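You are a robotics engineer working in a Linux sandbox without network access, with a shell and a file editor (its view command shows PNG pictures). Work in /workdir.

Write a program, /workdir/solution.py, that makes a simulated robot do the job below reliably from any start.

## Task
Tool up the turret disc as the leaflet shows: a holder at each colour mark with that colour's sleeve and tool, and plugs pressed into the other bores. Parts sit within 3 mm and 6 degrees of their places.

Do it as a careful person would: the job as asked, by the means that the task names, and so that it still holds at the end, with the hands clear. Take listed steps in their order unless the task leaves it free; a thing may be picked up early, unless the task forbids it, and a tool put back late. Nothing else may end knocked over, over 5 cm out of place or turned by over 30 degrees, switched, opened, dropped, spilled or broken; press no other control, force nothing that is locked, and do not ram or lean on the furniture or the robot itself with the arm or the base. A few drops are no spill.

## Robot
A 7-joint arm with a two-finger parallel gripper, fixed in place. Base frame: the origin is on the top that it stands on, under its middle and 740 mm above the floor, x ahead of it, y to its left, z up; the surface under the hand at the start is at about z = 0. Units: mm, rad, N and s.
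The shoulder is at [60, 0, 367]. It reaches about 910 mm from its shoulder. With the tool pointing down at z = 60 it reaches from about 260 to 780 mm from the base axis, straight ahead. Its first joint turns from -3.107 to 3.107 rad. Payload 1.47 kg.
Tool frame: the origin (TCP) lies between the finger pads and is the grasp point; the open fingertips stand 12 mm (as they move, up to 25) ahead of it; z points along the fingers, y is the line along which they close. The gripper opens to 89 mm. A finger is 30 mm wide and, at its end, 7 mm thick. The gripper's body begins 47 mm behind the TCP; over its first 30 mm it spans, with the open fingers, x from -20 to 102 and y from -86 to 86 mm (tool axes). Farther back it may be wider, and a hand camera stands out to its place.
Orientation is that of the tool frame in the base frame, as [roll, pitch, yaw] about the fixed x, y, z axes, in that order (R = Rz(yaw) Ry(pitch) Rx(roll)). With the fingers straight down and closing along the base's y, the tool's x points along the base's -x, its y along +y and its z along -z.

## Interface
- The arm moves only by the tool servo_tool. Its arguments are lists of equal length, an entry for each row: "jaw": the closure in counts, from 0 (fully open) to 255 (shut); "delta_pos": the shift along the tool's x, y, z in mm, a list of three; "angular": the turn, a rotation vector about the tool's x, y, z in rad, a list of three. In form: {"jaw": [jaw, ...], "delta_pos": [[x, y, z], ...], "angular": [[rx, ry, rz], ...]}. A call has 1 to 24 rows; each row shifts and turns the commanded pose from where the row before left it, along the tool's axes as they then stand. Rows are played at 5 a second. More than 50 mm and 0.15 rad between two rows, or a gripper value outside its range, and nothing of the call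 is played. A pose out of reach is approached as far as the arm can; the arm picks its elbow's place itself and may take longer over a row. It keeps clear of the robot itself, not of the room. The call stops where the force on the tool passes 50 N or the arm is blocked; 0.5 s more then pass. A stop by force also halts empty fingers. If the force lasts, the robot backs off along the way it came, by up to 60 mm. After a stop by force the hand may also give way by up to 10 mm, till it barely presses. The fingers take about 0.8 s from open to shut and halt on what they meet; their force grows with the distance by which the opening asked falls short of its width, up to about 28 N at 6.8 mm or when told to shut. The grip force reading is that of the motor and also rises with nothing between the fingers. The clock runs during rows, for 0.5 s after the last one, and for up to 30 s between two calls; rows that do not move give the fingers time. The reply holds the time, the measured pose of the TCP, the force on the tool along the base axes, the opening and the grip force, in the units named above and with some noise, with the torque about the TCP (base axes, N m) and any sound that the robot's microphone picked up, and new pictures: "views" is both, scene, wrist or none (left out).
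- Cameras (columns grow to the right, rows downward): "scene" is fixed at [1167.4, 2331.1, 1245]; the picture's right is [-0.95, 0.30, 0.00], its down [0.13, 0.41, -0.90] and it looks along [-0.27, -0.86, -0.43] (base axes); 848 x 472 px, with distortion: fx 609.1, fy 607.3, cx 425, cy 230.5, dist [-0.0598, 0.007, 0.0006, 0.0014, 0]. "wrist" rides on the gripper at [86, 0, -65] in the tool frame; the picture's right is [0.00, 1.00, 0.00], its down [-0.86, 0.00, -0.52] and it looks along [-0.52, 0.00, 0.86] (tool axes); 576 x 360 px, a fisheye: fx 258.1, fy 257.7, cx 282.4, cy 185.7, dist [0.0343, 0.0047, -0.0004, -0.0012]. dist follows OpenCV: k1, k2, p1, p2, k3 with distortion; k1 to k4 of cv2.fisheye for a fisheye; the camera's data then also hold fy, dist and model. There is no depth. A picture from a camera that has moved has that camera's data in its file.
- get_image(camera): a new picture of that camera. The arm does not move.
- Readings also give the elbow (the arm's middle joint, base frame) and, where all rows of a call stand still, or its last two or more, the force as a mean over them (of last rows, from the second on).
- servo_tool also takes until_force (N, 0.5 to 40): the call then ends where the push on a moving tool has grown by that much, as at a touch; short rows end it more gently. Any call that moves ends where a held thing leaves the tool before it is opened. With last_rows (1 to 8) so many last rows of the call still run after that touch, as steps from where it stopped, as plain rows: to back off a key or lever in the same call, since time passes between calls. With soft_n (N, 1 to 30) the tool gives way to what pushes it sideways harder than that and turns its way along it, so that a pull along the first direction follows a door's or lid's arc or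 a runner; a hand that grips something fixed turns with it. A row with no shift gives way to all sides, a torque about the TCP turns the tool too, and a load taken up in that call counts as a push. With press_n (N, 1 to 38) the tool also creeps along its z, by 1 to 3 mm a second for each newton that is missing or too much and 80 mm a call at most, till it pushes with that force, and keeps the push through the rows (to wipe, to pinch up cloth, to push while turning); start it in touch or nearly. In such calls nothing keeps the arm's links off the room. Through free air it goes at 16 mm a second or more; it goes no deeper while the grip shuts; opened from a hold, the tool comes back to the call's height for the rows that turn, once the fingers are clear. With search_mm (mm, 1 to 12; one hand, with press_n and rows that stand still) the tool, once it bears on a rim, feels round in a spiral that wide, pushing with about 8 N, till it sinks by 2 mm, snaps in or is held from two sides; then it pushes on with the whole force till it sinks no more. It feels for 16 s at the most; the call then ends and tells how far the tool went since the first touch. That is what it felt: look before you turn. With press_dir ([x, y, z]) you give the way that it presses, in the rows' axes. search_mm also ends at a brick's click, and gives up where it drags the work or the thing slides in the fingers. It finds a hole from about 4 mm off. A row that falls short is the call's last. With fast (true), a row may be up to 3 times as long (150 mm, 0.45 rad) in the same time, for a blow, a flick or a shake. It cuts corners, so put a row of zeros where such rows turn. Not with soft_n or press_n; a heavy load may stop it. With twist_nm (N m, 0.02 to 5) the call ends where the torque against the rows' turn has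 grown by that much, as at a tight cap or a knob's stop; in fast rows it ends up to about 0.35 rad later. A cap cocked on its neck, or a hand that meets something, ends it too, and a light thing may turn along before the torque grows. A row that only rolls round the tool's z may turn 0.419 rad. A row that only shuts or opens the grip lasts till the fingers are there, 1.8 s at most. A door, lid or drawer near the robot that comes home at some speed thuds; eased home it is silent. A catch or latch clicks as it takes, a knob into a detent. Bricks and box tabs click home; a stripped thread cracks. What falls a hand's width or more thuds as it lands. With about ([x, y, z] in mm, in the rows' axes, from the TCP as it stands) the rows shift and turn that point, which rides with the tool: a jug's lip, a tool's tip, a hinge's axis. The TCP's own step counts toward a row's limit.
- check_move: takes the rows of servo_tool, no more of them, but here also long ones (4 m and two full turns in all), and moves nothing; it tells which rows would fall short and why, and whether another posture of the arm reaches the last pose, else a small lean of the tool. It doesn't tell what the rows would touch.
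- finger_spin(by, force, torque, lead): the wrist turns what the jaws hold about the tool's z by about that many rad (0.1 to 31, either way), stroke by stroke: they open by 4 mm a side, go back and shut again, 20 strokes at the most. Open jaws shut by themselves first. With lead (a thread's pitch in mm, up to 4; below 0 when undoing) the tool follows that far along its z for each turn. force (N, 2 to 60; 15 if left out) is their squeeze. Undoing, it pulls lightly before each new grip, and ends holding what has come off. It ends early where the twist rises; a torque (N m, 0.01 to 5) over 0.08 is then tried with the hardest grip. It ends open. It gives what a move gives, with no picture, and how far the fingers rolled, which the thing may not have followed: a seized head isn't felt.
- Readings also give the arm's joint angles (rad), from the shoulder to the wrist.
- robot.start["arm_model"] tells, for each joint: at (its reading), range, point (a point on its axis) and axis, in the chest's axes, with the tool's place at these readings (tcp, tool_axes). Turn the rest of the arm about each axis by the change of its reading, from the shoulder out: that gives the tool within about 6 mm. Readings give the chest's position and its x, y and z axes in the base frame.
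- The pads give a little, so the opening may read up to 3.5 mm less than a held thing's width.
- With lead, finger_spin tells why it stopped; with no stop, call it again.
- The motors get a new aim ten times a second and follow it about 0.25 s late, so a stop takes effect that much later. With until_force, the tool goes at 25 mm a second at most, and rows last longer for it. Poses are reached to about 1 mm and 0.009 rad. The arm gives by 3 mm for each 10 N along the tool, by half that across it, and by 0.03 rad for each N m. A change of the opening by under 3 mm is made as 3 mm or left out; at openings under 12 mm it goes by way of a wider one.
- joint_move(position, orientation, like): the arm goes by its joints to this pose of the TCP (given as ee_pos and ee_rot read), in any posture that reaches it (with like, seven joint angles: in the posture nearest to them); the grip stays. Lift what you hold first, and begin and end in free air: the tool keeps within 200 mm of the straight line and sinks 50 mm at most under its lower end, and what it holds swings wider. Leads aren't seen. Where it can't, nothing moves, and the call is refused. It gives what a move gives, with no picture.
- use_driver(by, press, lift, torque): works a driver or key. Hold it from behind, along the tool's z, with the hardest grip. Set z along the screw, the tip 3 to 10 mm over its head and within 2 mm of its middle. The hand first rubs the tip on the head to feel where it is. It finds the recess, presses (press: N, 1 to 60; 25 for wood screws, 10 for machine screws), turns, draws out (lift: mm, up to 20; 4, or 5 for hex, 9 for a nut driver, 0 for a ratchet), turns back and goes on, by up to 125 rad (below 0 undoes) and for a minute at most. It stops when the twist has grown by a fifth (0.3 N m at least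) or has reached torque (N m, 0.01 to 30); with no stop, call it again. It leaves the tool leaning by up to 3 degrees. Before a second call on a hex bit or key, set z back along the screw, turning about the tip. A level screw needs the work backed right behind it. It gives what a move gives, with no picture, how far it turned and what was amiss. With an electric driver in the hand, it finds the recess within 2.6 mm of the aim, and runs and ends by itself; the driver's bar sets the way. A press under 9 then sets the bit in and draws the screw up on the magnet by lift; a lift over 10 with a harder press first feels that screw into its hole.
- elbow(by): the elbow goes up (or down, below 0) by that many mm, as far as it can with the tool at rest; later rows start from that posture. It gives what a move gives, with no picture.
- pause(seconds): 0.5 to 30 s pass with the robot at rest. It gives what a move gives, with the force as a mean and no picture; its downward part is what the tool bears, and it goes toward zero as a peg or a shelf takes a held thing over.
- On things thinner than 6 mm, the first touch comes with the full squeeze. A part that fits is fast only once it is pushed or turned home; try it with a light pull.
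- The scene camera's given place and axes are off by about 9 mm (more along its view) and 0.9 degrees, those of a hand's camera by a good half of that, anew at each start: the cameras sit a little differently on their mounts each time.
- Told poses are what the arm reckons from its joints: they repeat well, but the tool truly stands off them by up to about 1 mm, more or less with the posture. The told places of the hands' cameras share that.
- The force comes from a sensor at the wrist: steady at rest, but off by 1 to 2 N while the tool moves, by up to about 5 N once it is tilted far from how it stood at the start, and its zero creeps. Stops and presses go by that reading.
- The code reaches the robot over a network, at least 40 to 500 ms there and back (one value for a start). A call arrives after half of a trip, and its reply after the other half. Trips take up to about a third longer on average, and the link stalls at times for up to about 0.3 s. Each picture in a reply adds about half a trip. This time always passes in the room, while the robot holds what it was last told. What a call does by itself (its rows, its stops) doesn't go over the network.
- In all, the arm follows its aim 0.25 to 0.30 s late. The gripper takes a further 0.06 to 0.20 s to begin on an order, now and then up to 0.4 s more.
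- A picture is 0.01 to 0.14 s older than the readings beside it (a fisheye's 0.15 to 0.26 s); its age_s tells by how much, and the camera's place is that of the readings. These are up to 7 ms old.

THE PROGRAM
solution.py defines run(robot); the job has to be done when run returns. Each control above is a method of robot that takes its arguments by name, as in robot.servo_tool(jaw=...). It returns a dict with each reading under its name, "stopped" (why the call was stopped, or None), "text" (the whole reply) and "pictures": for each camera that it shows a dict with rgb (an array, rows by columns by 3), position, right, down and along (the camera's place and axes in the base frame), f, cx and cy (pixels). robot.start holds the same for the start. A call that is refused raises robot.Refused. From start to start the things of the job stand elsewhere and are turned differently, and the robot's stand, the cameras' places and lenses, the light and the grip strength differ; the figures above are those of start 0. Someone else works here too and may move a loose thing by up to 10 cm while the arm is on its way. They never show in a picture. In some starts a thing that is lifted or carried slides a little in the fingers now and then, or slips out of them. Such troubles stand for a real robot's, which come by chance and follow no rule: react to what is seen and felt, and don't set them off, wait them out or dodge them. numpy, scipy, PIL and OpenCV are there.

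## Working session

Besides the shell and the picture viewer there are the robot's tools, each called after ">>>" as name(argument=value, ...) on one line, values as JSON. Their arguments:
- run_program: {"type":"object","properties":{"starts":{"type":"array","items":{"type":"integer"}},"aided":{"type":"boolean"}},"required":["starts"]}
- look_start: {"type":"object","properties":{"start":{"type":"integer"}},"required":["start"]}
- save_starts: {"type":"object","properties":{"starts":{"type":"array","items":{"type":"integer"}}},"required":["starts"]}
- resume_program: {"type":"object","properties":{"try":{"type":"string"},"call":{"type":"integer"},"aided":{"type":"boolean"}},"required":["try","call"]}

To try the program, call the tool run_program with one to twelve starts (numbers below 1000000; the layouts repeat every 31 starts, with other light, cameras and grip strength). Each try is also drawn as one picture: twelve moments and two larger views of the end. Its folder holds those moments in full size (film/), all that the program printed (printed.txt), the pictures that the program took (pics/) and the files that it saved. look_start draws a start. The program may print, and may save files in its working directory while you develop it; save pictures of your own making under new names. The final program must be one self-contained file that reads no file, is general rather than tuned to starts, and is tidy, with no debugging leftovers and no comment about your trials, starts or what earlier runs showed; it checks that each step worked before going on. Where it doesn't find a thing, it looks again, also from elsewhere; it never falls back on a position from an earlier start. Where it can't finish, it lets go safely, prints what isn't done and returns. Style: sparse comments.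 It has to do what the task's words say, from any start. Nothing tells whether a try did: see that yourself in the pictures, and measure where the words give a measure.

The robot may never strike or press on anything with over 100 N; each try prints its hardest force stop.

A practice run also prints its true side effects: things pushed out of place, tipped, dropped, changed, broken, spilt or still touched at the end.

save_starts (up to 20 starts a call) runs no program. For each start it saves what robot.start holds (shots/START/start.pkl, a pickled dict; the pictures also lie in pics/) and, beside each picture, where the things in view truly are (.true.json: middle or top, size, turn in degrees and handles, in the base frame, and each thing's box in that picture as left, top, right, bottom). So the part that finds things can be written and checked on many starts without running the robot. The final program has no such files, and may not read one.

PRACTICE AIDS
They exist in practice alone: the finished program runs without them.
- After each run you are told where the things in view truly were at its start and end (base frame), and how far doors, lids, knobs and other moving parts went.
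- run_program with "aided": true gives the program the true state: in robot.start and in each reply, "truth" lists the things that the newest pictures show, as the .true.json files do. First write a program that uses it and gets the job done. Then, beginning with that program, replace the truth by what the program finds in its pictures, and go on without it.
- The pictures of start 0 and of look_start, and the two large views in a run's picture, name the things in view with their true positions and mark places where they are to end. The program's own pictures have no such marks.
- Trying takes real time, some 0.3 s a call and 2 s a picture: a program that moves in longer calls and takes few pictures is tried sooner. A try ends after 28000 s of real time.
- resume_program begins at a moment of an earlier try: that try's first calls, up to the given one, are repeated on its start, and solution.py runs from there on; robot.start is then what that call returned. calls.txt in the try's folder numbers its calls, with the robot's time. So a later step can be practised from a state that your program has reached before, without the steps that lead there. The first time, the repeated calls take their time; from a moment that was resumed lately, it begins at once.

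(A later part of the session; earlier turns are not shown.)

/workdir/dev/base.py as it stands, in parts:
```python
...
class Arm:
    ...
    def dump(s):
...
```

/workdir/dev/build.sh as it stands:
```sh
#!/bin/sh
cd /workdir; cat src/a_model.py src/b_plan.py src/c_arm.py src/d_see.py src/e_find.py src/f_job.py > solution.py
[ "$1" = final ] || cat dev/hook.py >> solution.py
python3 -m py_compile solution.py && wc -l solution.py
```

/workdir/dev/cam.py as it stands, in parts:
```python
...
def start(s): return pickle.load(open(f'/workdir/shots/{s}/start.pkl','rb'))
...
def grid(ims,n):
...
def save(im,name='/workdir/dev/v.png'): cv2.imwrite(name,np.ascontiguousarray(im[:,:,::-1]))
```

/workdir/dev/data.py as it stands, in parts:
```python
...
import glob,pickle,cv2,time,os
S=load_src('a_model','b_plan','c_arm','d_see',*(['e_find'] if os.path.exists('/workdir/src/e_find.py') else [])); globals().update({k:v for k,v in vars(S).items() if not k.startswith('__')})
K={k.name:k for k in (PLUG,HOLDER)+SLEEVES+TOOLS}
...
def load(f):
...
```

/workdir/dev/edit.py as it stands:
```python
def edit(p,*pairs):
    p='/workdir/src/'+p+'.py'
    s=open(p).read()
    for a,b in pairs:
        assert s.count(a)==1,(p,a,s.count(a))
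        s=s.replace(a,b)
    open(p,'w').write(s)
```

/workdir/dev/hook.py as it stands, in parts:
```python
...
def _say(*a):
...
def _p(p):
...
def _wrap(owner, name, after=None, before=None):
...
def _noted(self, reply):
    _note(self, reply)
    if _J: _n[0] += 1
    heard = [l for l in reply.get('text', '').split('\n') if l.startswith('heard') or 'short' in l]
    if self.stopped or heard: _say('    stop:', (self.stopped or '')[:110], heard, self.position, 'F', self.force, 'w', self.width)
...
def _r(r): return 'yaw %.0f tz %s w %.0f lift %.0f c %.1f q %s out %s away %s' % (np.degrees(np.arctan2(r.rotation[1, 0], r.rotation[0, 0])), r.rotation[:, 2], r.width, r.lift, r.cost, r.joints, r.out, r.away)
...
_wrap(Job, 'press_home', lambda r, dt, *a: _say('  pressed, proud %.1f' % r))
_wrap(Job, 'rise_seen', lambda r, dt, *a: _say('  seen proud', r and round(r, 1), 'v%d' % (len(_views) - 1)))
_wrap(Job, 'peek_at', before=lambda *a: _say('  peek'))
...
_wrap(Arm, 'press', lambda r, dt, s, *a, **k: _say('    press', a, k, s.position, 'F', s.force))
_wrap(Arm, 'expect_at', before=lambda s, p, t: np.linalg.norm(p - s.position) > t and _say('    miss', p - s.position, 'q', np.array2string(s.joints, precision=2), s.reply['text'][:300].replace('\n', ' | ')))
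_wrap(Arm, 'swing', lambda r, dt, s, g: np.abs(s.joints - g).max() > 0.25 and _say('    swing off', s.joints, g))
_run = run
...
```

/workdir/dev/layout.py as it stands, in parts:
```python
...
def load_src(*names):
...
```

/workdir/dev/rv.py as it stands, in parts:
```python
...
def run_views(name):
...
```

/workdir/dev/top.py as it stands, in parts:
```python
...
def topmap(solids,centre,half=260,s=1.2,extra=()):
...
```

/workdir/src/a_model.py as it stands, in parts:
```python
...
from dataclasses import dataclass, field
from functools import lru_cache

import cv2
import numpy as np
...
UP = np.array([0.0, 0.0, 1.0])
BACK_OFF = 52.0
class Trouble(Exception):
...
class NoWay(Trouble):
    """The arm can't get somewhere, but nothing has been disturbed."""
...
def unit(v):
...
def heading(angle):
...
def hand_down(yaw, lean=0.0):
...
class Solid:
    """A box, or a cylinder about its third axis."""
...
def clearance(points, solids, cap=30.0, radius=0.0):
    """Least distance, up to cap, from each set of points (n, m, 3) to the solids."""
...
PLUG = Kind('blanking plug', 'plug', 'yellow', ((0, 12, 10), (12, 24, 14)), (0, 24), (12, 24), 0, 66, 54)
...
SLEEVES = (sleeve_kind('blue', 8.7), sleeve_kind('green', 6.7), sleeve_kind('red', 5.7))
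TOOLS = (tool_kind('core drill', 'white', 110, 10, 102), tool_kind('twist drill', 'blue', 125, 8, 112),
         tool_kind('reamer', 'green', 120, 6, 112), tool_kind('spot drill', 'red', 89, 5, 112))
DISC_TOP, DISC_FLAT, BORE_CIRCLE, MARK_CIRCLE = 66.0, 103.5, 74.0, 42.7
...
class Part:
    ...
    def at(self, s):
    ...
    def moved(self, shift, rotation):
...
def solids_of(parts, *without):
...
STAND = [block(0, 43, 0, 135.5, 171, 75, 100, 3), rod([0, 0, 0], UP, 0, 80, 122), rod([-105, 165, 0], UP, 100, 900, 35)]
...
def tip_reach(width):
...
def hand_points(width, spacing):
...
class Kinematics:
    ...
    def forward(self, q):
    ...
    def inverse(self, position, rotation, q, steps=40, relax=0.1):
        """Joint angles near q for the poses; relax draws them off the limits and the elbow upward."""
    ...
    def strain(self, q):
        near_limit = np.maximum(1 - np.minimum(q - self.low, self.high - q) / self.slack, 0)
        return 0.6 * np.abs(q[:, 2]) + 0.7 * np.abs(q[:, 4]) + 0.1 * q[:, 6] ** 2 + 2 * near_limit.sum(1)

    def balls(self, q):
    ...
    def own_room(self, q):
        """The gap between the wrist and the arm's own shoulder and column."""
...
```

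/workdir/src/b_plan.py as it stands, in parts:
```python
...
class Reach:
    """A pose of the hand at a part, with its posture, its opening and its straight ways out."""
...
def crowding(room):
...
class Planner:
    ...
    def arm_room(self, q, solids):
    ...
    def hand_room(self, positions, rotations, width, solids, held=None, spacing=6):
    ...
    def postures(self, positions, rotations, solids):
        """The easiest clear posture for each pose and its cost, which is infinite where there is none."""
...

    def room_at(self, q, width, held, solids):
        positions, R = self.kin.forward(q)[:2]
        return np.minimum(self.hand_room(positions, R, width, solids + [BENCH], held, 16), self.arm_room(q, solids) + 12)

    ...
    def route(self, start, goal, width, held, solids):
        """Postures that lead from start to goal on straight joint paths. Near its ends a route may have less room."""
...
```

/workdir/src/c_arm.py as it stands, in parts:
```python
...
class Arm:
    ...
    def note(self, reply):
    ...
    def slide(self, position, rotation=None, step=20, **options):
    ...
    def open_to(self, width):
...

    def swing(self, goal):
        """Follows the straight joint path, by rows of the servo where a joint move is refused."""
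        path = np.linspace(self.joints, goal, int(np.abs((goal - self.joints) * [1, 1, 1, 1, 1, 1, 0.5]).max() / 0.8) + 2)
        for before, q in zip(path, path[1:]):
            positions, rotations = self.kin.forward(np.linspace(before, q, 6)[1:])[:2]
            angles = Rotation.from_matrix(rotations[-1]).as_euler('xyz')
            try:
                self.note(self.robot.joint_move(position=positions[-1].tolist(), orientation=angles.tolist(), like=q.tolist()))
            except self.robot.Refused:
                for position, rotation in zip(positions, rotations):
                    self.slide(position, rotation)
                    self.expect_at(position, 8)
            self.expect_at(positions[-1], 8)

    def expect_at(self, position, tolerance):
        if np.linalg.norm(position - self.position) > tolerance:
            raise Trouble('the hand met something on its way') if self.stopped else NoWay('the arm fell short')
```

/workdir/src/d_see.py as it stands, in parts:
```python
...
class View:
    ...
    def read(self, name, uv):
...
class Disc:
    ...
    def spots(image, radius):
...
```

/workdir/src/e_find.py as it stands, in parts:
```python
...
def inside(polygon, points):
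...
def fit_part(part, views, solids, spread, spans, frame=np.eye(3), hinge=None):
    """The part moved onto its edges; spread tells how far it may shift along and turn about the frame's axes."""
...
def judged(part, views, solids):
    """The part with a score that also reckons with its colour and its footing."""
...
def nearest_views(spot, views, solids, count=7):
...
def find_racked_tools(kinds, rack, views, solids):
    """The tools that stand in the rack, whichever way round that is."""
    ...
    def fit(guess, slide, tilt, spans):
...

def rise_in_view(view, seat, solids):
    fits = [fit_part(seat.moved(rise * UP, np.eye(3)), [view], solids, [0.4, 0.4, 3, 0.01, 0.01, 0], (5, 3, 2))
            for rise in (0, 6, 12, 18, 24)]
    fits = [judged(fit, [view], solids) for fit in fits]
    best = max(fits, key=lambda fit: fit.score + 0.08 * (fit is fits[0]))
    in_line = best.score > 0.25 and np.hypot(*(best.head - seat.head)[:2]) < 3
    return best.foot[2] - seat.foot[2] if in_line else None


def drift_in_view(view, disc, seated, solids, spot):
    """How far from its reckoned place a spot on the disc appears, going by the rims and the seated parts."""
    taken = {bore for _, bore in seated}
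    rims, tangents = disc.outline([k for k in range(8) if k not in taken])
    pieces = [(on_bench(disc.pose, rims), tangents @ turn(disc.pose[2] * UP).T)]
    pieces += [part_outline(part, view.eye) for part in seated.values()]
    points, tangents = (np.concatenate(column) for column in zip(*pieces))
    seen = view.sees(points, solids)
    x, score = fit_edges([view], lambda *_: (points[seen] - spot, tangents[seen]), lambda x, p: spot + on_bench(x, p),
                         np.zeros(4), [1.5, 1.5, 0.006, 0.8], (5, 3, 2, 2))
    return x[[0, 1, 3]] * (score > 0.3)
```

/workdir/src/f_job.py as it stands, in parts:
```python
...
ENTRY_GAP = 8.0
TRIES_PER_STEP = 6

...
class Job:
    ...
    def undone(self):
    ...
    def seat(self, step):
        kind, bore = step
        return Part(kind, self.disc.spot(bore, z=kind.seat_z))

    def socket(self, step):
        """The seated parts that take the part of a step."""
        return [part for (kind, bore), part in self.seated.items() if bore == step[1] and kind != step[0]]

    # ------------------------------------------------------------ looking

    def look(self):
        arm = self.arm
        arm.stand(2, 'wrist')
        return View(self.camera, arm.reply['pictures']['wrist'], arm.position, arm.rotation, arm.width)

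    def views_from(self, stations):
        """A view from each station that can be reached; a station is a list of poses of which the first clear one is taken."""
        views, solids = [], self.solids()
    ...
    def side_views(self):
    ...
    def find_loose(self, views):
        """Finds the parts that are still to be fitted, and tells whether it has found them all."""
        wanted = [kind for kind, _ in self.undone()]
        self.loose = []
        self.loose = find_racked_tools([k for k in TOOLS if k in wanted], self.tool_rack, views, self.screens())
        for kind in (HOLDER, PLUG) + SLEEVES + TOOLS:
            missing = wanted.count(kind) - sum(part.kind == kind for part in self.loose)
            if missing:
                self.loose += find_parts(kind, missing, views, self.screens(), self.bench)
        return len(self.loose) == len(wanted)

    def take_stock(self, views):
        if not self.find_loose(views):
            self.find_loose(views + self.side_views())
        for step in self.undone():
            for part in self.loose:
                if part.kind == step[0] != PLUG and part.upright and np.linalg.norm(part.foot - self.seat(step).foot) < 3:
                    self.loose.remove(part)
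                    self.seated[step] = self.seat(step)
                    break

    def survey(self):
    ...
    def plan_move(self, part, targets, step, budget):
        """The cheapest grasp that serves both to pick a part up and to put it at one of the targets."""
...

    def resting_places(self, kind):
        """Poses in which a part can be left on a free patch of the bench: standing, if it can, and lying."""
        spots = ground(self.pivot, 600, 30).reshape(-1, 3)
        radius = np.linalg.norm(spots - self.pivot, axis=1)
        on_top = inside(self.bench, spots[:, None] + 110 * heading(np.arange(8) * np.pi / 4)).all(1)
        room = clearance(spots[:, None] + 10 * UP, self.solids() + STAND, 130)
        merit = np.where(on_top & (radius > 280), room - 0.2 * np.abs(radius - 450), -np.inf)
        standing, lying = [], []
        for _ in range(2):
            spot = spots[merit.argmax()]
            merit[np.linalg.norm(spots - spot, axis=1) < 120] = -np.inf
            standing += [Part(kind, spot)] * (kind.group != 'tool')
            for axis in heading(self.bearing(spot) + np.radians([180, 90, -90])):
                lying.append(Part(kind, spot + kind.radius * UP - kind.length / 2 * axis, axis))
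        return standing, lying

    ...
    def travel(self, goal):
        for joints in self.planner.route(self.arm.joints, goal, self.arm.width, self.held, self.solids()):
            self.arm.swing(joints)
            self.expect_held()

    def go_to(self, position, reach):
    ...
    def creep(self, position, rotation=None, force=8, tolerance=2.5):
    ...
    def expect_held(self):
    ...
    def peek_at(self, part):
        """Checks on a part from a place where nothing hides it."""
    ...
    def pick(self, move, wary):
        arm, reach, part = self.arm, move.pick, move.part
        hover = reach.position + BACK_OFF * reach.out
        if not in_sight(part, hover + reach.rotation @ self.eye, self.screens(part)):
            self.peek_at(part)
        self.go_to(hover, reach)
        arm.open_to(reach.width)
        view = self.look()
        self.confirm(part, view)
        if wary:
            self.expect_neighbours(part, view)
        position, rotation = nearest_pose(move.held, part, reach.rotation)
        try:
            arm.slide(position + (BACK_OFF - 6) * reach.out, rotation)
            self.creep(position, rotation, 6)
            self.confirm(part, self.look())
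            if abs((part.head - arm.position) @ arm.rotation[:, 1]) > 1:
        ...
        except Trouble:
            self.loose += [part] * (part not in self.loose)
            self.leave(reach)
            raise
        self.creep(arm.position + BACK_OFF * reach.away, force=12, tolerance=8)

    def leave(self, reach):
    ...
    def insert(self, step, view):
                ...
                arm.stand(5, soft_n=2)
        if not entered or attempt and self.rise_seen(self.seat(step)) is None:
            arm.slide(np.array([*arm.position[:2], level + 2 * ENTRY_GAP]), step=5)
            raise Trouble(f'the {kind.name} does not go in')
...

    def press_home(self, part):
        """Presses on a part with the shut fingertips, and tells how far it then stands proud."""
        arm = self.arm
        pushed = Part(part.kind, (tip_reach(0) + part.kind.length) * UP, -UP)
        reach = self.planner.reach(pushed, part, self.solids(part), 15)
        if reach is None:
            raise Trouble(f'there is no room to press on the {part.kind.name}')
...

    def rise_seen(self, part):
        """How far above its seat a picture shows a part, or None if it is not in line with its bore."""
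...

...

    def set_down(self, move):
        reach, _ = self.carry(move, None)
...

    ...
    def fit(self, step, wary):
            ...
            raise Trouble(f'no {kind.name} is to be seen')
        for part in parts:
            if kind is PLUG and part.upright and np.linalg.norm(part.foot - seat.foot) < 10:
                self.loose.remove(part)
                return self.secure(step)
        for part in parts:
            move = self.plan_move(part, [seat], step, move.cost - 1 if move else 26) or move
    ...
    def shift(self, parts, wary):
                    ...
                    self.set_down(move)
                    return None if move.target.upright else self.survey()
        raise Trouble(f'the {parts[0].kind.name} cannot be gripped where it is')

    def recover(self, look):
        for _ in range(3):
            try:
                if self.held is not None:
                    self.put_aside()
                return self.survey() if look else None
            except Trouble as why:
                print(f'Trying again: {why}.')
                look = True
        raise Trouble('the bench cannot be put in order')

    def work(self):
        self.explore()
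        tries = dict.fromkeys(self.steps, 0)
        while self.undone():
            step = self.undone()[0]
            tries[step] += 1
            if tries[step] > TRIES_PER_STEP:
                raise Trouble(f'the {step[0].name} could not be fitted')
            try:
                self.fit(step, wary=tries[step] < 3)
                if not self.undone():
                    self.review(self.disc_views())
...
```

```bash
cd /workdir/dev; python3 - <<'EOF'
from rv import *
d,vs=run_views('015_start113'); v=vs[70]
sol=d['fix']+solids_of(v.loose+list(v.seated.values()))
pickle.dump((d['start'],[(f.centre,f.axes,f.half,f.round,f.margin) for f in sol],(v.held.kind.name,v.held.foot,v.held.axis)),open('start113.pkl','wb'))
pl=Planner(Kinematics(d['start']))
print(pl.route(np.array([-0.68,-0.1,0.23,2.82,3.04,-0.45,-0.97]),np.array([0,-0.2,0,2.7,0,0.6,0.]),27.6,v.held,sol))
print(d['start']['arm_model'])
EOF
cd /workdir; cat src/a_model.py src/b_plan.py src/c_arm.py > solution.py; cat >> solution.py <<'EOF'

import pickle
def run(robot):
    np.set_printoptions(suppress=True, linewidth=250, precision=2)
    st, sol, h = pickle.load(open('/workdir/dev/start113.pkl','rb'))
    sol=[Solid(*f) for f in sol]; held=Part(SLEEVES[2],*h[1:])
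    for k in ('arm_model','chest position'): robot.start.setdefault(k, st[k])
    arm = Arm(robot); goal = np.array([0,-0.2,0,2.7,0,0.6,0.]); pl=Planner(arm.kin)
    print('at', arm.joints, arm.position)
    def go(q):
        P,R = arm.kin.forward(q[None])[:2]
        try:
            arm.note(robot.joint_move(position=P[0].tolist(), orientation=Rotation.from_matrix(R[0]).as_euler('xyz').tolist(), like=q.tolist()))
            print('ok  ', q, P[0], R[0][:,2], '->', arm.joints, arm.stopped, 'own %.0f'%arm.kin.own_room(q[None])[0]); return True
        except robot.Refused as e:
            print('REF ', q, P[0], R[0][:,2], 'own %.0f'%arm.kin.own_room(q[None])[0], str(e)[:400]); return False
    for g in pl.route(arm.joints, goal, arm.width, held, sol):
        print('leg', g)
        path = np.linspace(arm.joints, g, int(np.abs((g - arm.joints) * [1, 1, 1, 1, 1, 1, 0.5]).max() / 0.8) + 2)
        for q in path[1:]:
            if not go(q):
                a=arm.joints
                for s in (0.75,0.5,0.25,1.25,1.5): 
                    if go(a+s*(q-a)): break
EOF
```

```text
[[-0.36 -0.44 -0.08  2.71  3.01 -0.9  -0.96]
 [ 0.   -0.2   0.    2.7   0.    0.6   0.  ]]
{'at': [-0.31974, 0.08796, -0.08919, 2.09823, 0.00908, 0.95487, 2.72708], 'range': [[-3.05433, 3.05433], [-2.02458, 2.05949], [-3.05433, 3.05433], [-0.05236, 3.15905], [-3.05433, 3.05433], [-1.65806, 3.10669], [-3.05433, 3.05433]], 'point': [[60.0, 0.0, 0.0], [60.0, 0.0, 0.0], [84.4, -8.1, 291.9], [132.4, -28.9, 287.3], [429.7, -158.8, 153.0], [429.7, -158.8, 153.0], [499.4, -189.4, 56.1]], 'axis': [[0.0, 0.0, 1.0], [0.3144, 0.9493, 0.0], [0.0833, -0.0276, 0.9961], [0.3974, 0.9176, -0.0078], [0.7477, -0.3287, -0.577], [0.4022, 0.9155, -0.0004], [0.0007, -0.0007, -1.0]], 'slides': [False, False, False, False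, False, False, False], 'tcp': [499.5, -189.5, -93.7], 'tool_axes': [[-1.0, -0.0006, -0.0007], [-0.0006, 1.0, -0.0007], [0.0007, -0.0007, -1.0]]}
```

>>> resume_program(try="015_start113", call=319, aided=true)

```text
start 113: the program ran to its end; ended at 642 s after 8 calls; force stops 0; side effects: disc red sleeve is still touched; picture: runs/017_start113/film.png
truly, at the start (base frame, mm): tool holder middle [539.0, 301.0, 36.0], turned 148.0 degrees; red sleeve middle [186.0, -87.0, 25.0], turned -135.0 degrees; spot drill middle [255.0, -117.0, 51.0], turned -135.0 degrees; tool holder middle [451.0, 197.0, 36.0], turned 34.0 degrees; green sleeve middle [147.0, -126.0, 25.0], turned -135.0 degrees; reamer middle [216.0, -156.0, 66.0], turned -135.0 degrees; tool holder middle [675.0, 170.0, 36.0], turned 173.0 degrees; twist drill middle [177.0, -195.0, 69.0], turned -135.0 degrees; tool holder middle [584.0, 152.0, 42.0], turned -135.0 degrees; core drill middle [138.0, -234.0, 61.0], turned -135.0 degrees; blanking plug middle [576.0, 412.0, 12.0], turned -97.0 degrees; blanking plug middle [354.0, 408.0, 12.0], turned 165.0 degrees; blanking plug middle [400.0, 343.0, 12.0], turned -11.0 degrees; blanking plug middle [320.0, 209.0, 12.0], turned -100.0 degrees; leaflet middle [547.0, -173.0, 133.0], turned -154.0 degrees
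truly, at the end (base frame, mm): tool holder middle [314.0, 6.0, 66.0], turned 79.0 degrees; red sleeve middle [405.0, -1.0, 158.0], turned 23.0 degrees; spot drill middle [255.0, -117.0, 51.0], turned -135.0 degrees; tool holder middle [314.0, 110.0, 66.0], turned 50.0 degrees; green sleeve middle [314.0, 5.0, 93.0], turned -166.0 degrees; reamer middle [216.0, -156.0, 66.0], turned -135.0 degrees; tool holder middle [419.0, 110.0, 66.0], turned 102.0 degrees; blue sleeve middle [314.0, 110.0, 93.0], turned -44.0 degrees; twist drill middle [177.0, -195.0, 69.0], turned -135.0 degrees; tool holder middle [419.0, 6.0, 66.0], turned -104.0 degrees; core drill middle [138.0, -234.0, 61.0], turned -135.0 degrees; blanking plug middle [366.0, 132.0, 66.0], turned -118.0 degrees; blanking plug middle [366.0, -16.0, 66.0], turned 105.0 degrees; blanking plug middle [292.0, 58.0, 66.0], turned -41.0 degrees; blanking plug middle [440.0, 58.0, 66.0], turned -159.0 degrees; leaflet middle [547.0, -173.0, 133.0], turned -154.0 degrees
at [-0.68 -0.1   0.23  2.82  3.04 -0.45 -0.97] [186.  -85.4 137.5]
leg [-0.35 -0.44 -0.09  2.72  3.01 -0.9  -0.95]
ok   [-0.35 -0.44 -0.09  2.72  3.01 -0.9  -0.95] [185.38 -85.76 247.64] [-0.05 -0.04 -1.  ] -> [-0.3  -0.45 -0.12  2.72  3.   -0.9  -0.92] None own 125
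leg [ 0.  -0.2  0.   2.7  0.   0.6  0. ]
ok   [-0.22 -0.39 -0.09  2.71  2.25 -0.53 -0.69] [ 288.73 -224.79  267.47] [ 0.28 -0.47 -0.84] -> [-0.18 -0.39 -0.13  2.71  2.23 -0.54 -0.68] None own 104
REF  [-0.15 -0.32 -0.06  2.71  1.5  -0.15 -0.46] [ 441.8  -193.27  299.82] [ 0.64 -0.27 -0.71] own 93 it found no way there; nothing moved
ok   [-0.16 -0.34 -0.08  2.71  1.68 -0.25 -0.52] [ 408.63 -217.3   296.94] [ 0.59 -0.37 -0.72] -> [-0.14 -0.34 -0.1   2.7   1.73 -0.25 -0.57] None own 93
REF  [-0.07 -0.26 -0.03  2.7   0.75  0.22 -0.23] [487.25 -56.98 263.17] [ 0.52  0.11 -0.85] own 113 it found no way there; nothing moved
REF  [-0.09 -0.28 -0.05  2.7   0.99  0.11 -0.32] [491.01 -99.99 283.48] [ 0.62  0.01 -0.78] own 104 it found no way there; nothing moved
ok   [-0.11 -0.3  -0.07  2.7   1.24 -0.01 -0.4 ] [ 478.26 -145.8   296.71] [ 0.67 -0.11 -0.74] -> [-0.09 -0.3  -0.09  2.7   1.23 -0.02 -0.39] None own 99
ok   [ 0.  -0.2  0.   2.7  0.   0.6  0. ] [406.42  -0.17 193.23] [ 0.04  0.   -1.  ] -> [-0.01 -0.2   0.01  2.7  -0.    0.6  -0.  ] None own 132
```

```bash
cd /workdir/dev
python3 - <<'EOF'
from edit import edit
# --- arm
s=open('/workdir/src/c_arm.py').read()
a=s.index('    def swing(self, goal):'); b=s.index('    def expect_at(')
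s=s[:a]+'''    def jump(self, joints):
        """A joint move; tells whether it was taken."""
        position, rotation = (a[0] for a in self.kin.forward(joints[None])[:2])
        angles = Rotation.from_matrix(rotation).as_euler('xyz')
        try:
            self.note(self.robot.joint_move(position=position.tolist(), orientation=angles.tolist(), like=joints.tolist()))
        except self.robot.Refused:
            return False
        return True

    def swing(self, goal):
        """Follows the straight joint path, and tells whether the arm has kept to it."""
        start, done = self.joints, 0.0
        stride = 1 / (int(np.abs((goal - start) * [1, 1, 1, 1, 1, 1, 0.5]).max() / 0.8) + 1)
        while done < 0.999:
            ends = dict.fromkeys(np.minimum(done + stride * np.array([1, 0.7, 1.4, 0.45, 2, 0.25, 3]), 1))
            end = next((end for end in ends if self.jump(start + end * (goal - start))), None)
            done = min(done + 0.25 * stride, 1) if end is None else end
            joints = start + done * (goal - start)
            position, rotation = (a[0] for a in self.kin.forward(joints[None])[:2])
            if end is None:
                self.slide(position, rotation)
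            self.expect_at(position, 8)
            if np.abs(self.joints - joints).max() > 0.45:
                return False
        return True

'''+s[b:]
open('/workdir/src/c_arm.py','w').write(s)

edit('a_model',('''        return 0.6 * np.abs(q[:, 2]) + 0.7 * np.abs(q[:, 4]) + 0.1 * q[:, 6] ** 2 + 2 * near_limit.sum(1)
''','''        slump = np.maximum(q[:, 1] + 0.4 * q[:, 3] - 2.1, 0)
        return 0.6 * np.abs(q[:, 2]) + 0.7 * np.abs(q[:, 4]) + 0.1 * q[:, 6] ** 2 + 2 * near_limit.sum(1) + 10 * slump
'''))

edit('b_plan',('''    def room_at(self, q, width, held, solids):''','''    def stroke(self, part, shove, solids):
        """The best pose from which the shut fingertips can push a part by shove, or None."""
        way, points, hand = unit(shove), part.points(), hand_points(0, 8)
        middle = part.at(part.kind.length / 2) * [1, 1, 0]
        rear = ((middle - points) @ way)[np.abs((points - middle) @ np.cross(UP, way)) < 24].max()
        path = np.concatenate([np.linspace(0, 1, 8)[:, None] * shove, [z * UP + end for z in (25, BACK_OFF) for end in (0, shove)]])
        poses = []
        for quarter, skew, lean, height in product(range(4), (0, -0.3, 0.3), (0, -0.25, 0.25, -0.5, 0.5), (3, 7, 11.5)):
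            R = hand_down(np.arctan2(way[1], way[0]) + quarter * np.pi / 2 + skew, lean)
            tips = (hand - tip_reach(0) * UP) @ R.T
            rise = (height - tips[:, 2].min()) * UP
            front = ((tips + rise)[tips[:, 2] + rise[2] < points[:, 2].max() + 3] @ way).max(initial=0)
            position = middle + rise - tip_reach(0) * R[:, 2] - (rear + front + 6) * way
            if height < 0.85 * part.kind.radius:
                room = self.hand_room(position + path, np.tile(R, (len(path), 1, 1)), 0, solids, spacing=8).min()
                if room > 2.5:
                    poses.append((position, R, crowding(room) + 3 * abs(skew) + 3 * abs(lean) + 0.1 * height - quarter % 2))
        if not poses:
            return None
        positions, R, cost = (np.array(column) for column in zip(*poses))
        joints, strain = self.postures(positions, R, solids)
        for step in path[[7, -2, -1]]:
            q, ok = self.kin.inverse(positions + step, R, joints, 20, 0)
            cost += np.where(ok, 0.5 * crowding(self.arm_room(q, solids)), np.inf)
        k = np.argmin(cost + strain)
        return Reach(positions[k], R[k], joints[k], 0, 0, UP, UP, cost[k] + strain[k]) if cost[k] + strain[k] < 20 else None

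    def room_at(self, q, width, held, solids):'''))
edit('a_model',("from functools import lru_cache\n","from functools import lru_cache\nfrom itertools import product\n"))

s=open('/workdir/src/e_find.py').read()
a=s.index('def rise_in_view'); b=s.index('def drift_in_view')
s=s[:a]+'''def find_lodged(seat, views, solids):
    """The part that stands in a bore, home or not, or None."""
    kind = seat.kind
    fits = [fit_part(seat.moved(rise * UP, np.eye(3)), views, solids, [0.4, 0.4, 3, 0.01, 0.01, 0], (5, 3, 2))
            for rise in np.arange(0, kind.mouth_z - kind.seat_z - 4, 6)]
    fits = [judged(fit, views, solids) for fit in fits]
    best = max(fits, key=lambda fit: fit.score + 0.08 * (fit is fits[0]))
    enough = 0.3 if kind.group != 'tool' or kind.colour == 'white' else 0.41
    return best if best.score > enough and np.hypot(*(best.head - seat.head)[:2]) < 3 else None


'''+s[b:]
open('/workdir/src/e_find.py','w').write(s)

edit('f_job',
('TRIES_PER_STEP = 6','TRIES_PER_STEP = 8'),
('''        self.loose = []
        self.loose = find_racked_tools([k for k in TOOLS if k in wanted], self.tool_rack, views, self.screens())
''','''        self.loose = []
        self.loose = find_racked_tools([k for k in TOOLS if k in wanted], self.tool_rack, views, self.screens())
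        for step in self.undone():
            seat, screens = self.seat(step), self.screens()
            if self.is_ready(step) and sum(part.kind == seat.kind for part in self.loose) < wanted.count(seat.kind):
                self.loose += filter(None, [find_lodged(seat, nearest_views(seat.head, views, screens), screens)])
'''),
('''            self.find_loose(views + self.side_views())
        for step in self.undone():
            for part in self.loose:
                if part.kind == step[0] != PLUG and part.upright and np.linalg.norm(part.foot - self.seat(step).foot) < 3:
                    self.loose.remove(part)
                    self.seated[step] = self.seat(step)
                    break
''','''            self.find_loose(views + self.side_views())
'''),
('''    # ------------------------------------------------------------ looking
''','''    def is_ready(self, step):
        """Whether all that goes under the part of a step is in place."""
        return all(earlier in self.seated for earlier in self.steps[:self.steps.index(step)] if earlier[1] == step[1])

    # ------------------------------------------------------------ looking
'''),
('''    def resting_places(self, kind):''','''    def shoves(self, part):
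        """Straight pushes that would take a part into the open, the best first."""
        solids = self.solids(part) + STAND
        shoves = np.array([length * way for way in heading(np.arange(24) * np.pi / 12) for length in (45, 70, 95)])
        swept = part.points() + np.linspace(0.1, 1, 10)[:, None, None, None] * shoves[:, None]
        gap = clearance(swept.swapaxes(0, 1).reshape(len(shoves), -1, 3), solids, 3)
        ends = (part.at(part.kind.length / 2) + shoves) * [1, 1, 0]
        room = clearance(ends[:, None] + np.outer([10, 80, 150], UP), solids, 10, [part.kind.length / 2 + 25, 80, 110])
        merit = room + 4 * gap - 0.1 * np.linalg.norm(shoves, axis=1)
        return [shoves[k] for k in np.argsort(-merit) if gap[k] > -4 and self.well_on_bench(ends[k], 70)]

    def well_on_bench(self, spots, margin):
        return inside(self.bench, spots[..., None, :] + margin * heading(np.arange(8) * np.pi / 4)).all(-1)

    def resting_places(self, kind):'''),
('''        on_top = inside(self.bench, spots[:, None] + 110 * heading(np.arange(8) * np.pi / 4)).all(1)
''',''),
("np.where(on_top & (radius > 280),","np.where(self.well_on_bench(spots, 110) & (radius > 280),"),
('''        for joints in self.planner.route(self.arm.joints, goal, self.arm.width, self.held, self.solids()):
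            self.arm.swing(joints)
            self.expect_held()
''','''        for _ in range(3):
            for joints in self.planner.route(self.arm.joints, goal, self.arm.width, self.held, self.solids()):
                on_course = self.arm.swing(joints)
                self.expect_held()
                if not on_course:
                    break
            else:
                return
        raise NoWay('the arm does not keep to its way')
'''),
('''        if not entered or attempt and self.rise_seen(self.seat(step)) is None:
''','''        in_doubt = attempt > 0 or kind is not PLUG and sunk < depth - 2.5
        if not entered or in_doubt and self.look_for_lodged(self.seat(step)) is None:
'''),
('''    def press_home(self, part):
        """Presses on a part with the shut fingertips, and tells how far it then stands proud."""
        arm = self.arm
        pushed = Part(part.kind, (tip_reach(0) + part.kind.length) * UP, -UP)
        reach = self.planner.reach(pushed, part, self.solids(part), 15)
''','''    def press_home(self, part, seat):
        """Presses on a part with the shut fingertips, and tells how far it then stands proud."""
        arm = self.arm
        pushed = Part(part.kind, (tip_reach(0) + part.kind.length) * UP, -UP)
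        reach = self.planner.reach(pushed, seat, self.solids(part), 15)
'''),
)
s=open('/workdir/src/f_job.py').read()
a=s.index('    def rise_seen(self, part):'); b=s.index('    def set_down(self, move):')
s=s[:a]+'''    def look_for_lodged(self, seat):
        view, screens = self.look(), self.solids() + STAND
        drift = drift_in_view(view, self.disc, self.seated, self.screens() + seat.solids(), seat.head)
        part = find_lodged(seat.moved(drift, np.eye(3)), [view], screens)
        return part and part.moved(-drift, np.eye(3))

    def secure(self, step, part):
        """Makes sure that a part which stands in its bore is home."""
        seat = self.seat(step)
        if part and (seat.kind is PLUG or part.foot[2] > seat.foot[2] + 2.5):
            self.loose.append(part)
            proud = self.press_home(part, seat)
            self.loose.remove(part)
            part = self.look_for_lodged(seat)
            if part and (proud > 2 or part.foot[2] > seat.foot[2] + 4):
                self.loose.append(part)
                raise Trouble(f'the {seat.kind.name} does not go home')
        if part is None:
            self.loose.append(seat)
            raise Trouble(f'the {seat.kind.name} is not in its place')
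        self.seated[step] = seat

'''+s[b:]
a=s.index('        for part in parts:\n            if kind is PLUG and part.upright'); b=s.index('        for part in parts:\n            move = self.plan_move')
s=s[:a]+'''        for part in parts:
            if part.upright and np.hypot(*(part.foot - seat.foot)[:2]) < 4 and part.foot[2] < kind.mouth_z - 2:
                self.loose.remove(part)
                return self.secure(step, part)
'''+s[b:]
open('/workdir/src/f_job.py','w').write(s)
edit('f_job',
('''        self.leave(reach)
        self.secure(step)
''','''        self.leave(reach)
        self.secure(step, seat.moved(5 * UP, np.eye(3)) if kind is PLUG else self.look_for_lodged(seat))
'''),
('''                    return None if move.target.upright else self.survey()
        raise Trouble(f'the {parts[0].kind.name} cannot be gripped where it is')
''','''                    return None if move.target.upright else self.survey()
        for part in parts:
            for shove in self.shoves(part)[:15]:
                reach = self.planner.stroke(part, shove, self.solids(part))
                if reach:
                    self.push(part, shove, reach)
                    return self.survey()
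        raise Trouble(f'the {parts[0].kind.name} cannot be reached where it is')

    def push(self, part, shove, reach):
        arm, planned = self.arm, part.head
        self.peek_at(part)
        start = reach.position + (part.head - planned) @ unit(shove) * unit(shove)
        self.go_to(reach.position + BACK_OFF * UP, reach)
        arm.open_to(0)
        try:
            self.creep(start, reach.rotation, 5)
            for share in (0.5, 1):
                arm.slide(start + share * shove, step=2, until_force=6)
                if arm.stopped:
                    break
            arm.slide(arm.position - 4 * unit(shove))
        finally:
            self.leave(reach)
'''))
edit('../dev/hook') if False else None
h=open('hook.py').read()
h=h.replace("_wrap(Job, 'rise_seen', lambda r, dt, *a: _say('  seen proud', r and round(r, 1), 'v%d' % (len(_views) - 1)))",
"_wrap(Job, 'look_for_lodged', lambda r, dt, s, seat: _say('  seen proud', r and round(r.foot[2] - seat.foot[2], 1), 'v%d' % (len(_views) - 1), r and round(r.score, 2)))\n_wrap(Job, 'push', before=lambda s, p, sh, r: _say('PUSH', _p(p), sh, r.position, _r(r)))\n_wrap(Arm, 'jump', lambda r, dt, s, q: r or _say('    refused', q))")
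h=h.replace("_wrap(Arm, 'swing', lambda r, dt, s, g: np.abs(s.joints - g).max() > 0.25 and _say('    swing off', s.joints, g))","_wrap(Arm, 'swing', lambda r, dt, s, g: np.abs(s.joints - g).max() > 0.25 and _say('    swing off', r, s.joints, g))")
h=h.replace("s.reply['text'][:300].replace('\\n', ' | ')","s.reply['text'].replace('\\n', ' | ')[-500:]")
h=h.replace("if l.startswith('heard') or 'short' in l]","if l.startswith('heard') and 'snap' not in l or 'short' in l]")
open('hook.py','w').write(h)
EOF
cat > offjob.py <<'EOF'
# a Job without a robot, from a logged view
from rv import *
import types
J=load_src('a_model','b_plan','c_arm','d_see','e_find','f_job')
def job_at(name,k=None,where=None):
    d,vs=run_views(name); v=vs[k] if k is not None else [v for v in vs if where(v)][-1]
    st=dict(d['start']); st['pictures']={'wrist':vs[0].lens,'scene':{'position':[1167,2331,1245]}}
    job=J.Job(types.SimpleNamespace(start=st)); KK={q.name:q for q in (J.PLUG,J.HOLDER)+J.SLEEVES+J.TOOLS}
    job.fixtures=[J.Solid(f.centre,f.axes,f.half,f.round,f.margin) for f in d['fix']]; job.unknown=[]
    job.disc=J.Disc(*d['disc']); job.bench=d['bench']; job.tool_rack=d['rack']
    job.body=[f for f in job.fixtures if abs(f.half[0]-DISC_FLAT)<1e-6]; marks=job.disc.marks
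    job.steps=([(J.PLUG,k) for k in range(8) if k not in marks.values()]+[(J.HOLDER,k) for k in marks.values()]+[(kind,marks[kind.colour]) for kind in J.SLEEVES+J.TOOLS])
    job.loose=[J.Part(KK[p.kind.name],p.foot,p.axis) for p in v.loose]
    job.seated={(KK[n],b):job.seat((KK[n],b)) for n,b in v.o['seated']}
    return job,d,vs
EOF
cat > push1.py <<'EOF'
from offjob import *
from top import topmap
ims=[]
for r in sys.argv[1:]:
    job,d,vs=job_at(r,-1); step=job.undone()[0]; p=[p for p in job.loose if p.kind==step[0]][0]; t0=time.time()
    for n,sh in enumerate(job.shoves(p)[:15]):
        re=job.planner.stroke(p,sh,job.solids(p))
        if re: break
    print(r,p.kind.name,n,sh,re and (re.position,re.rotation[:,0],re.rotation[:,2],re.joints,re.cost),'%.0fs'%(time.time()-t0),flush=True)
    if re:
        hp=hand_points(0,6); hp=hp[hp[:,2]>-10]
        ims.append(topmap(job.solids()+STAND,p.head,half=200,extra=[(hp@re.rotation.T+re.position,(255,255,255)),(hp@re.rotation.T+re.position+sh,(255,0,255)),(p.points()+sh,(255,0,0))]))
        p.foot=p.foot+sh; t0=time.time(); m=job.plan_move(p,[job.seat(step)],step,26); print('   direct',m and m.cost,'%.0fs'%(time.time()-t0),flush=True)
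        if not m:
            for ts in filter(None,job.resting_places(p.kind)):
                m=job.plan_move(p,ts,None,45); print('   shift',m and (m.cost,m.target.upright),'%.0fs'%(time.time()-t0),flush=True)
                if m: break
cam.save(cam.grid(ims,3))
EOF
OMP_NUM_THREADS=1 python3 push1.py 015_start46 015_start83 015_start62 015_start78 015_start85
```

```text
015_start46 red sleeve 4 [ -0. -45.   0.] (array([ 104.33, -259.03,   35.86]), array([-0.96,  0.3 ,  0.  ]), array([ 0.,  0., -1.]), array([-1.4 ,  0.31,  0.  ,  2.92,  0.  , -0.09,  2.04]), np.float64(6.593110279087608)) 3s
   direct None 0s
   shift None 0s
   shift None 1s
015_start83 red sleeve 0 [70.  0.  0.] (array([272.26, 109.87,  38.81]), array([-0.29,  0.93,  0.25]), array([-0.07,  0.24, -0.97]), array([-0.18,  0.48,  0.1 ,  2.68, -1.96, -0.2 ,  0.  ]), np.float64(9.398277494127173)) 1s
   direct 8.267346415024782 0s
015_start62 red sleeve 0 [ 67.18 -67.18   0.  ] (array([327.24, -45.87,  38.81]), array([0.69, 0.69, 0.25]), array([ 0.17,  0.17, -0.97]), array([-1.1 ,  0.53,  0.44,  2.61, -2.27, -0.04,  0.77]), np.float64(7.932262309031824)) 1s
   direct 6.9790157897738085 0s
015_start78 red sleeve 5 [ 24.59 -91.76   0.  ] (array([ 104.18, -277.49,   38.81]), array([0.94, 0.25, 0.25]), array([ 0.24,  0.06, -0.97]), array([-2.13,  0.37,  0.59,  2.81,  0.44,  0.09, -2.26]), np.float64(8.204142030342288)) 4s
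   direct None 1s
   shift None 3s
   shift (np.float64(8.60791266584805), np.False_) 3s
015_start85 reamer 14 [ 91.76 -24.59   0.  ] None 5s
```

View /workdir/dev/v.png

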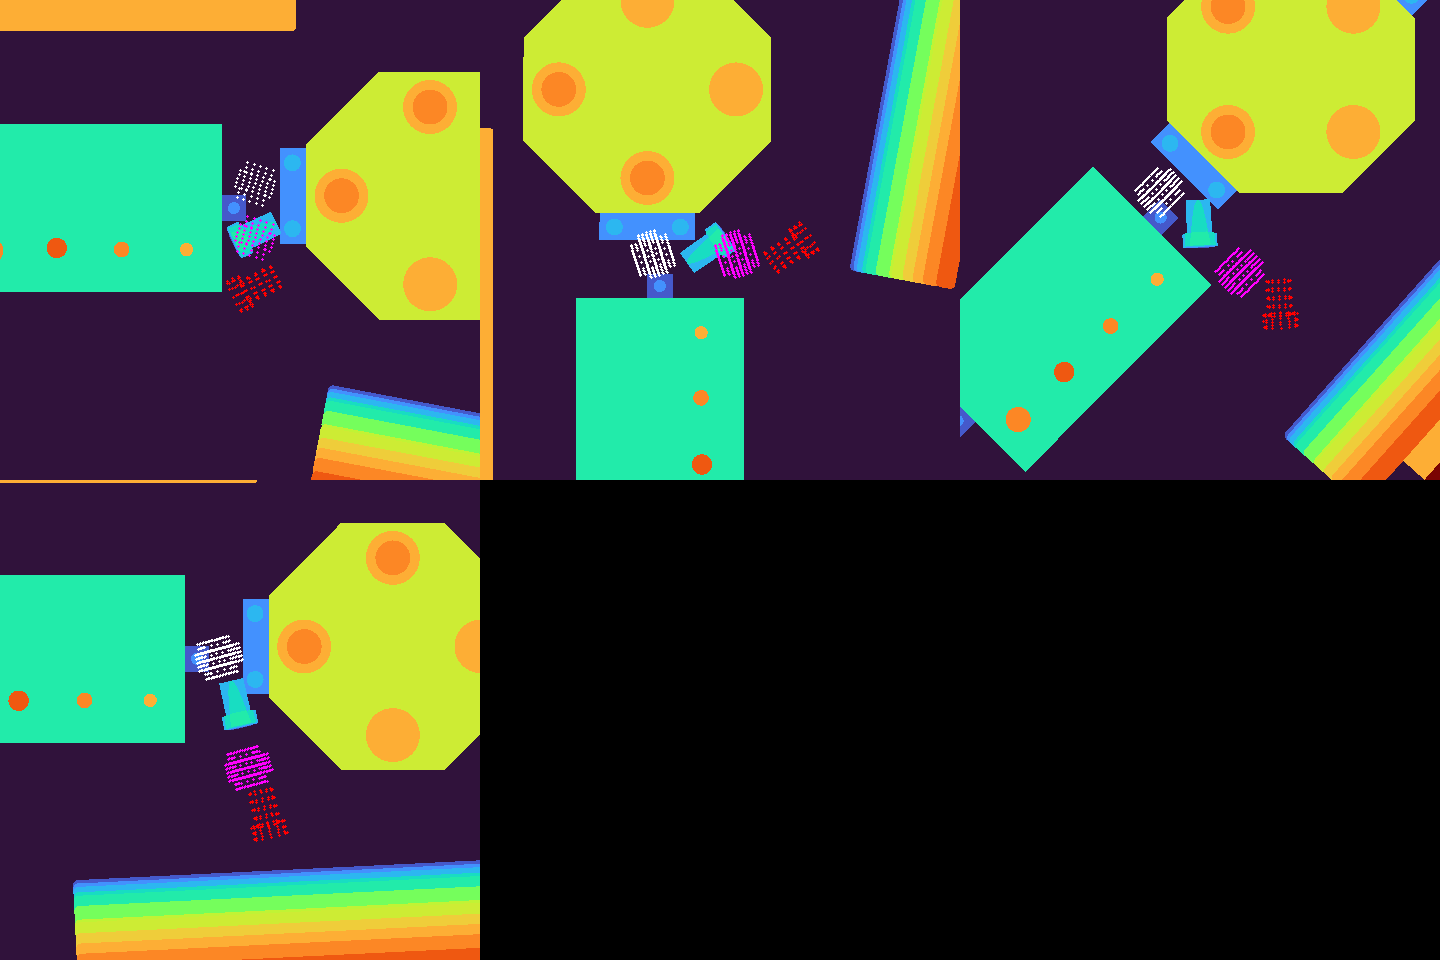

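```bash
cd /workdir/dev; python3 - <<'EOF'
from edit import edit
edit('f_job',("self.shoves(part)[:15]","self.shoves(part)"))
EOF
sed -i 's/job.shoves(p)\[:15\]/job.shoves(p)/' push1.py; OMP_NUM_THREADS=1 python3 push1.py 015_start85 && ./build.sh
```

```text
015_start85 reamer 18 [-31.82 -31.82   0.  ] (array([  90.45, -220.13,   27.36]), array([-0.71,  0.71,  0.  ]), array([ 0.,  0., -1.]), array([-1.45,  0.34,  0.03,  3.03,  0.04, -0.23,  2.46]), np.float64(1.3056715166954)) 6s
   direct None 1s
   shift None 1s
1888 solution.py
```

View /workdir/dev/v.png

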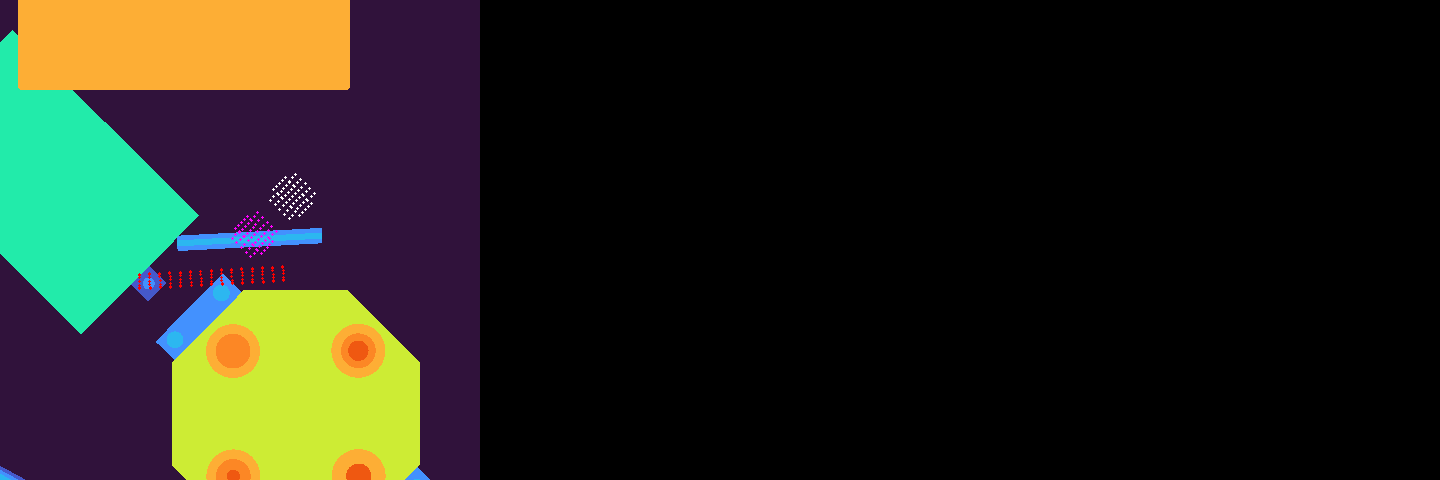

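```bash
cd /workdir/dev; python3 - <<'EOF'
from edit import edit
s=open('/workdir/src/f_job.py').read()
a=s.index('    def shoves(self, part):'); b=s.index('    def well_on_bench')
s=s[:a]+'''    def shoves(self, part):
        """Points of a part and straight pushes on them that would take it into the open, the best first."""
        solids, length, points, found = self.solids(part) + STAND, part.kind.length, part.points(), []
        shoves = np.array([0 * UP] + [far * way for way in heading(np.arange(24) * np.pi / 12) for far in (45, 70, 95)])
        for offset in (0, 0.35, -0.35) if part.kind.group == 'tool' else (0,):
            spot = part.at((0.5 + offset) * length) * [1, 1, 0]
            follows = (1 / 12 + offset * ((points - part.foot) @ part.axis / length - 0.5)) / (1 / 12 + offset ** 2)
            shares = np.outer(np.linspace(0.1, 1, 10), follows).reshape(-1, 1)
            gap = clearance(np.tile(points, (10, 1)) + shares * shoves[:, None], solids, 3)
            room = clearance(spot + shoves[:, None] + np.outer([10, 80, 150], UP), solids, 10, [45, 80, 110])
            merit = room + 4 * gap - 0.1 * np.linalg.norm(shoves, axis=1) - 20 * abs(offset)
            useful = (gap > -4) & (room > room[0] + 5) & self.well_on_bench(spot + shoves, 70)
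            found += [(merit[k], spot, shoves[k]) for k in np.flatnonzero(useful)]
        return [entry[1:] for entry in sorted(found, key=lambda entry: -entry[0])]

'''+s[b:]
open('/workdir/src/f_job.py','w').write(s)
edit('f_job',('''            for shove in self.shoves(part):
                reach = self.planner.stroke(part, shove, self.solids(part))''','''            for spot, shove in self.shoves(part):
                reach = self.planner.stroke(part, spot, shove, self.solids(part))'''))
edit('b_plan',('''    def stroke(self, part, shove, solids):
        """The best pose from which the shut fingertips can push a part by shove, or None."""''','''    def stroke(self, part, spot, shove, solids):
        """The best pose from which the shut fingertips can push a spot of a part by shove, or None."""'''),
('''        middle = part.at(part.kind.length / 2) * [1, 1, 0]
        rear = ((middle - points) @ way)[np.abs((points - middle) @ np.cross(UP, way)) < 24].max()''','''        rear = ((spot - points) @ way)[np.abs((points - spot) @ np.cross(UP, way)) < 24].max()'''),
("position = middle + rise","position = spot + rise"))
s=open('push1.py').read().replace("for n,sh in enumerate(job.shoves(p))","for n,(sp,sh) in enumerate(job.shoves(p))").replace("stroke(p,sh","stroke(p,sp,sh")
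open('push1.py','w').write(s)
EOF
OMP_NUM_THREADS=1 python3 push1.py 015_start46 015_start83 015_start62 015_start78 015_start85 && ./build.sh
```

```text
015_start46 red sleeve 4 [ -0. -45.   0.] (array([ 104.33, -259.03,   35.86]), array([-0.96,  0.3 ,  0.  ]), array([ 0.,  0., -1.]), array([-1.4 ,  0.31,  0.  ,  2.92,  0.  , -0.09,  2.04]), np.float64(6.593110279087608)) 3s
   direct None 0s
   shift None 0s
   shift None 1s
015_start83 red sleeve 0 [70.  0.  0.] (array([272.26, 109.87,  38.81]), array([-0.29,  0.93,  0.25]), array([-0.07,  0.24, -0.97]), array([-0.18,  0.48,  0.1 ,  2.68, -1.96, -0.2 ,  0.  ]), np.float64(9.398277494127173)) 1s
   direct 8.267346415024782 0s
015_start62 red sleeve 0 [ 67.18 -67.18   0.  ] (array([327.24, -45.87,  38.81]), array([0.69, 0.69, 0.25]), array([ 0.17,  0.17, -0.97]), array([-1.1 ,  0.53,  0.44,  2.61, -2.27, -0.04,  0.77]), np.float64(7.932262309031824)) 1s
   direct 6.9790157897738085 0s
015_start78 red sleeve 5 [ 24.59 -91.76   0.  ] (array([ 104.18, -277.49,   38.81]), array([0.94, 0.25, 0.25]), array([ 0.24,  0.06, -0.97]), array([-2.13,  0.37,  0.59,  2.81,  0.44,  0.09, -2.26]), np.float64(8.204142030342288)) 4s
   direct None 1s
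   shift None 3s
   shift (np.float64(8.60791266584805), np.False_) 3s
015_start85 reamer 3 [-31.82  31.82   0.  ] (array([ 130.01, -271.15,   31.57]), array([ 0.78,  0.41, -0.48]), array([-0.42, -0.22, -0.88]), array([-1.16,  0.38,  0.03,  2.69, -1.48,  0.51, -0.16]), np.float64(5.115504611324556)) 1s
   direct 7.7121090537324015 1s
1891 solution.py
```

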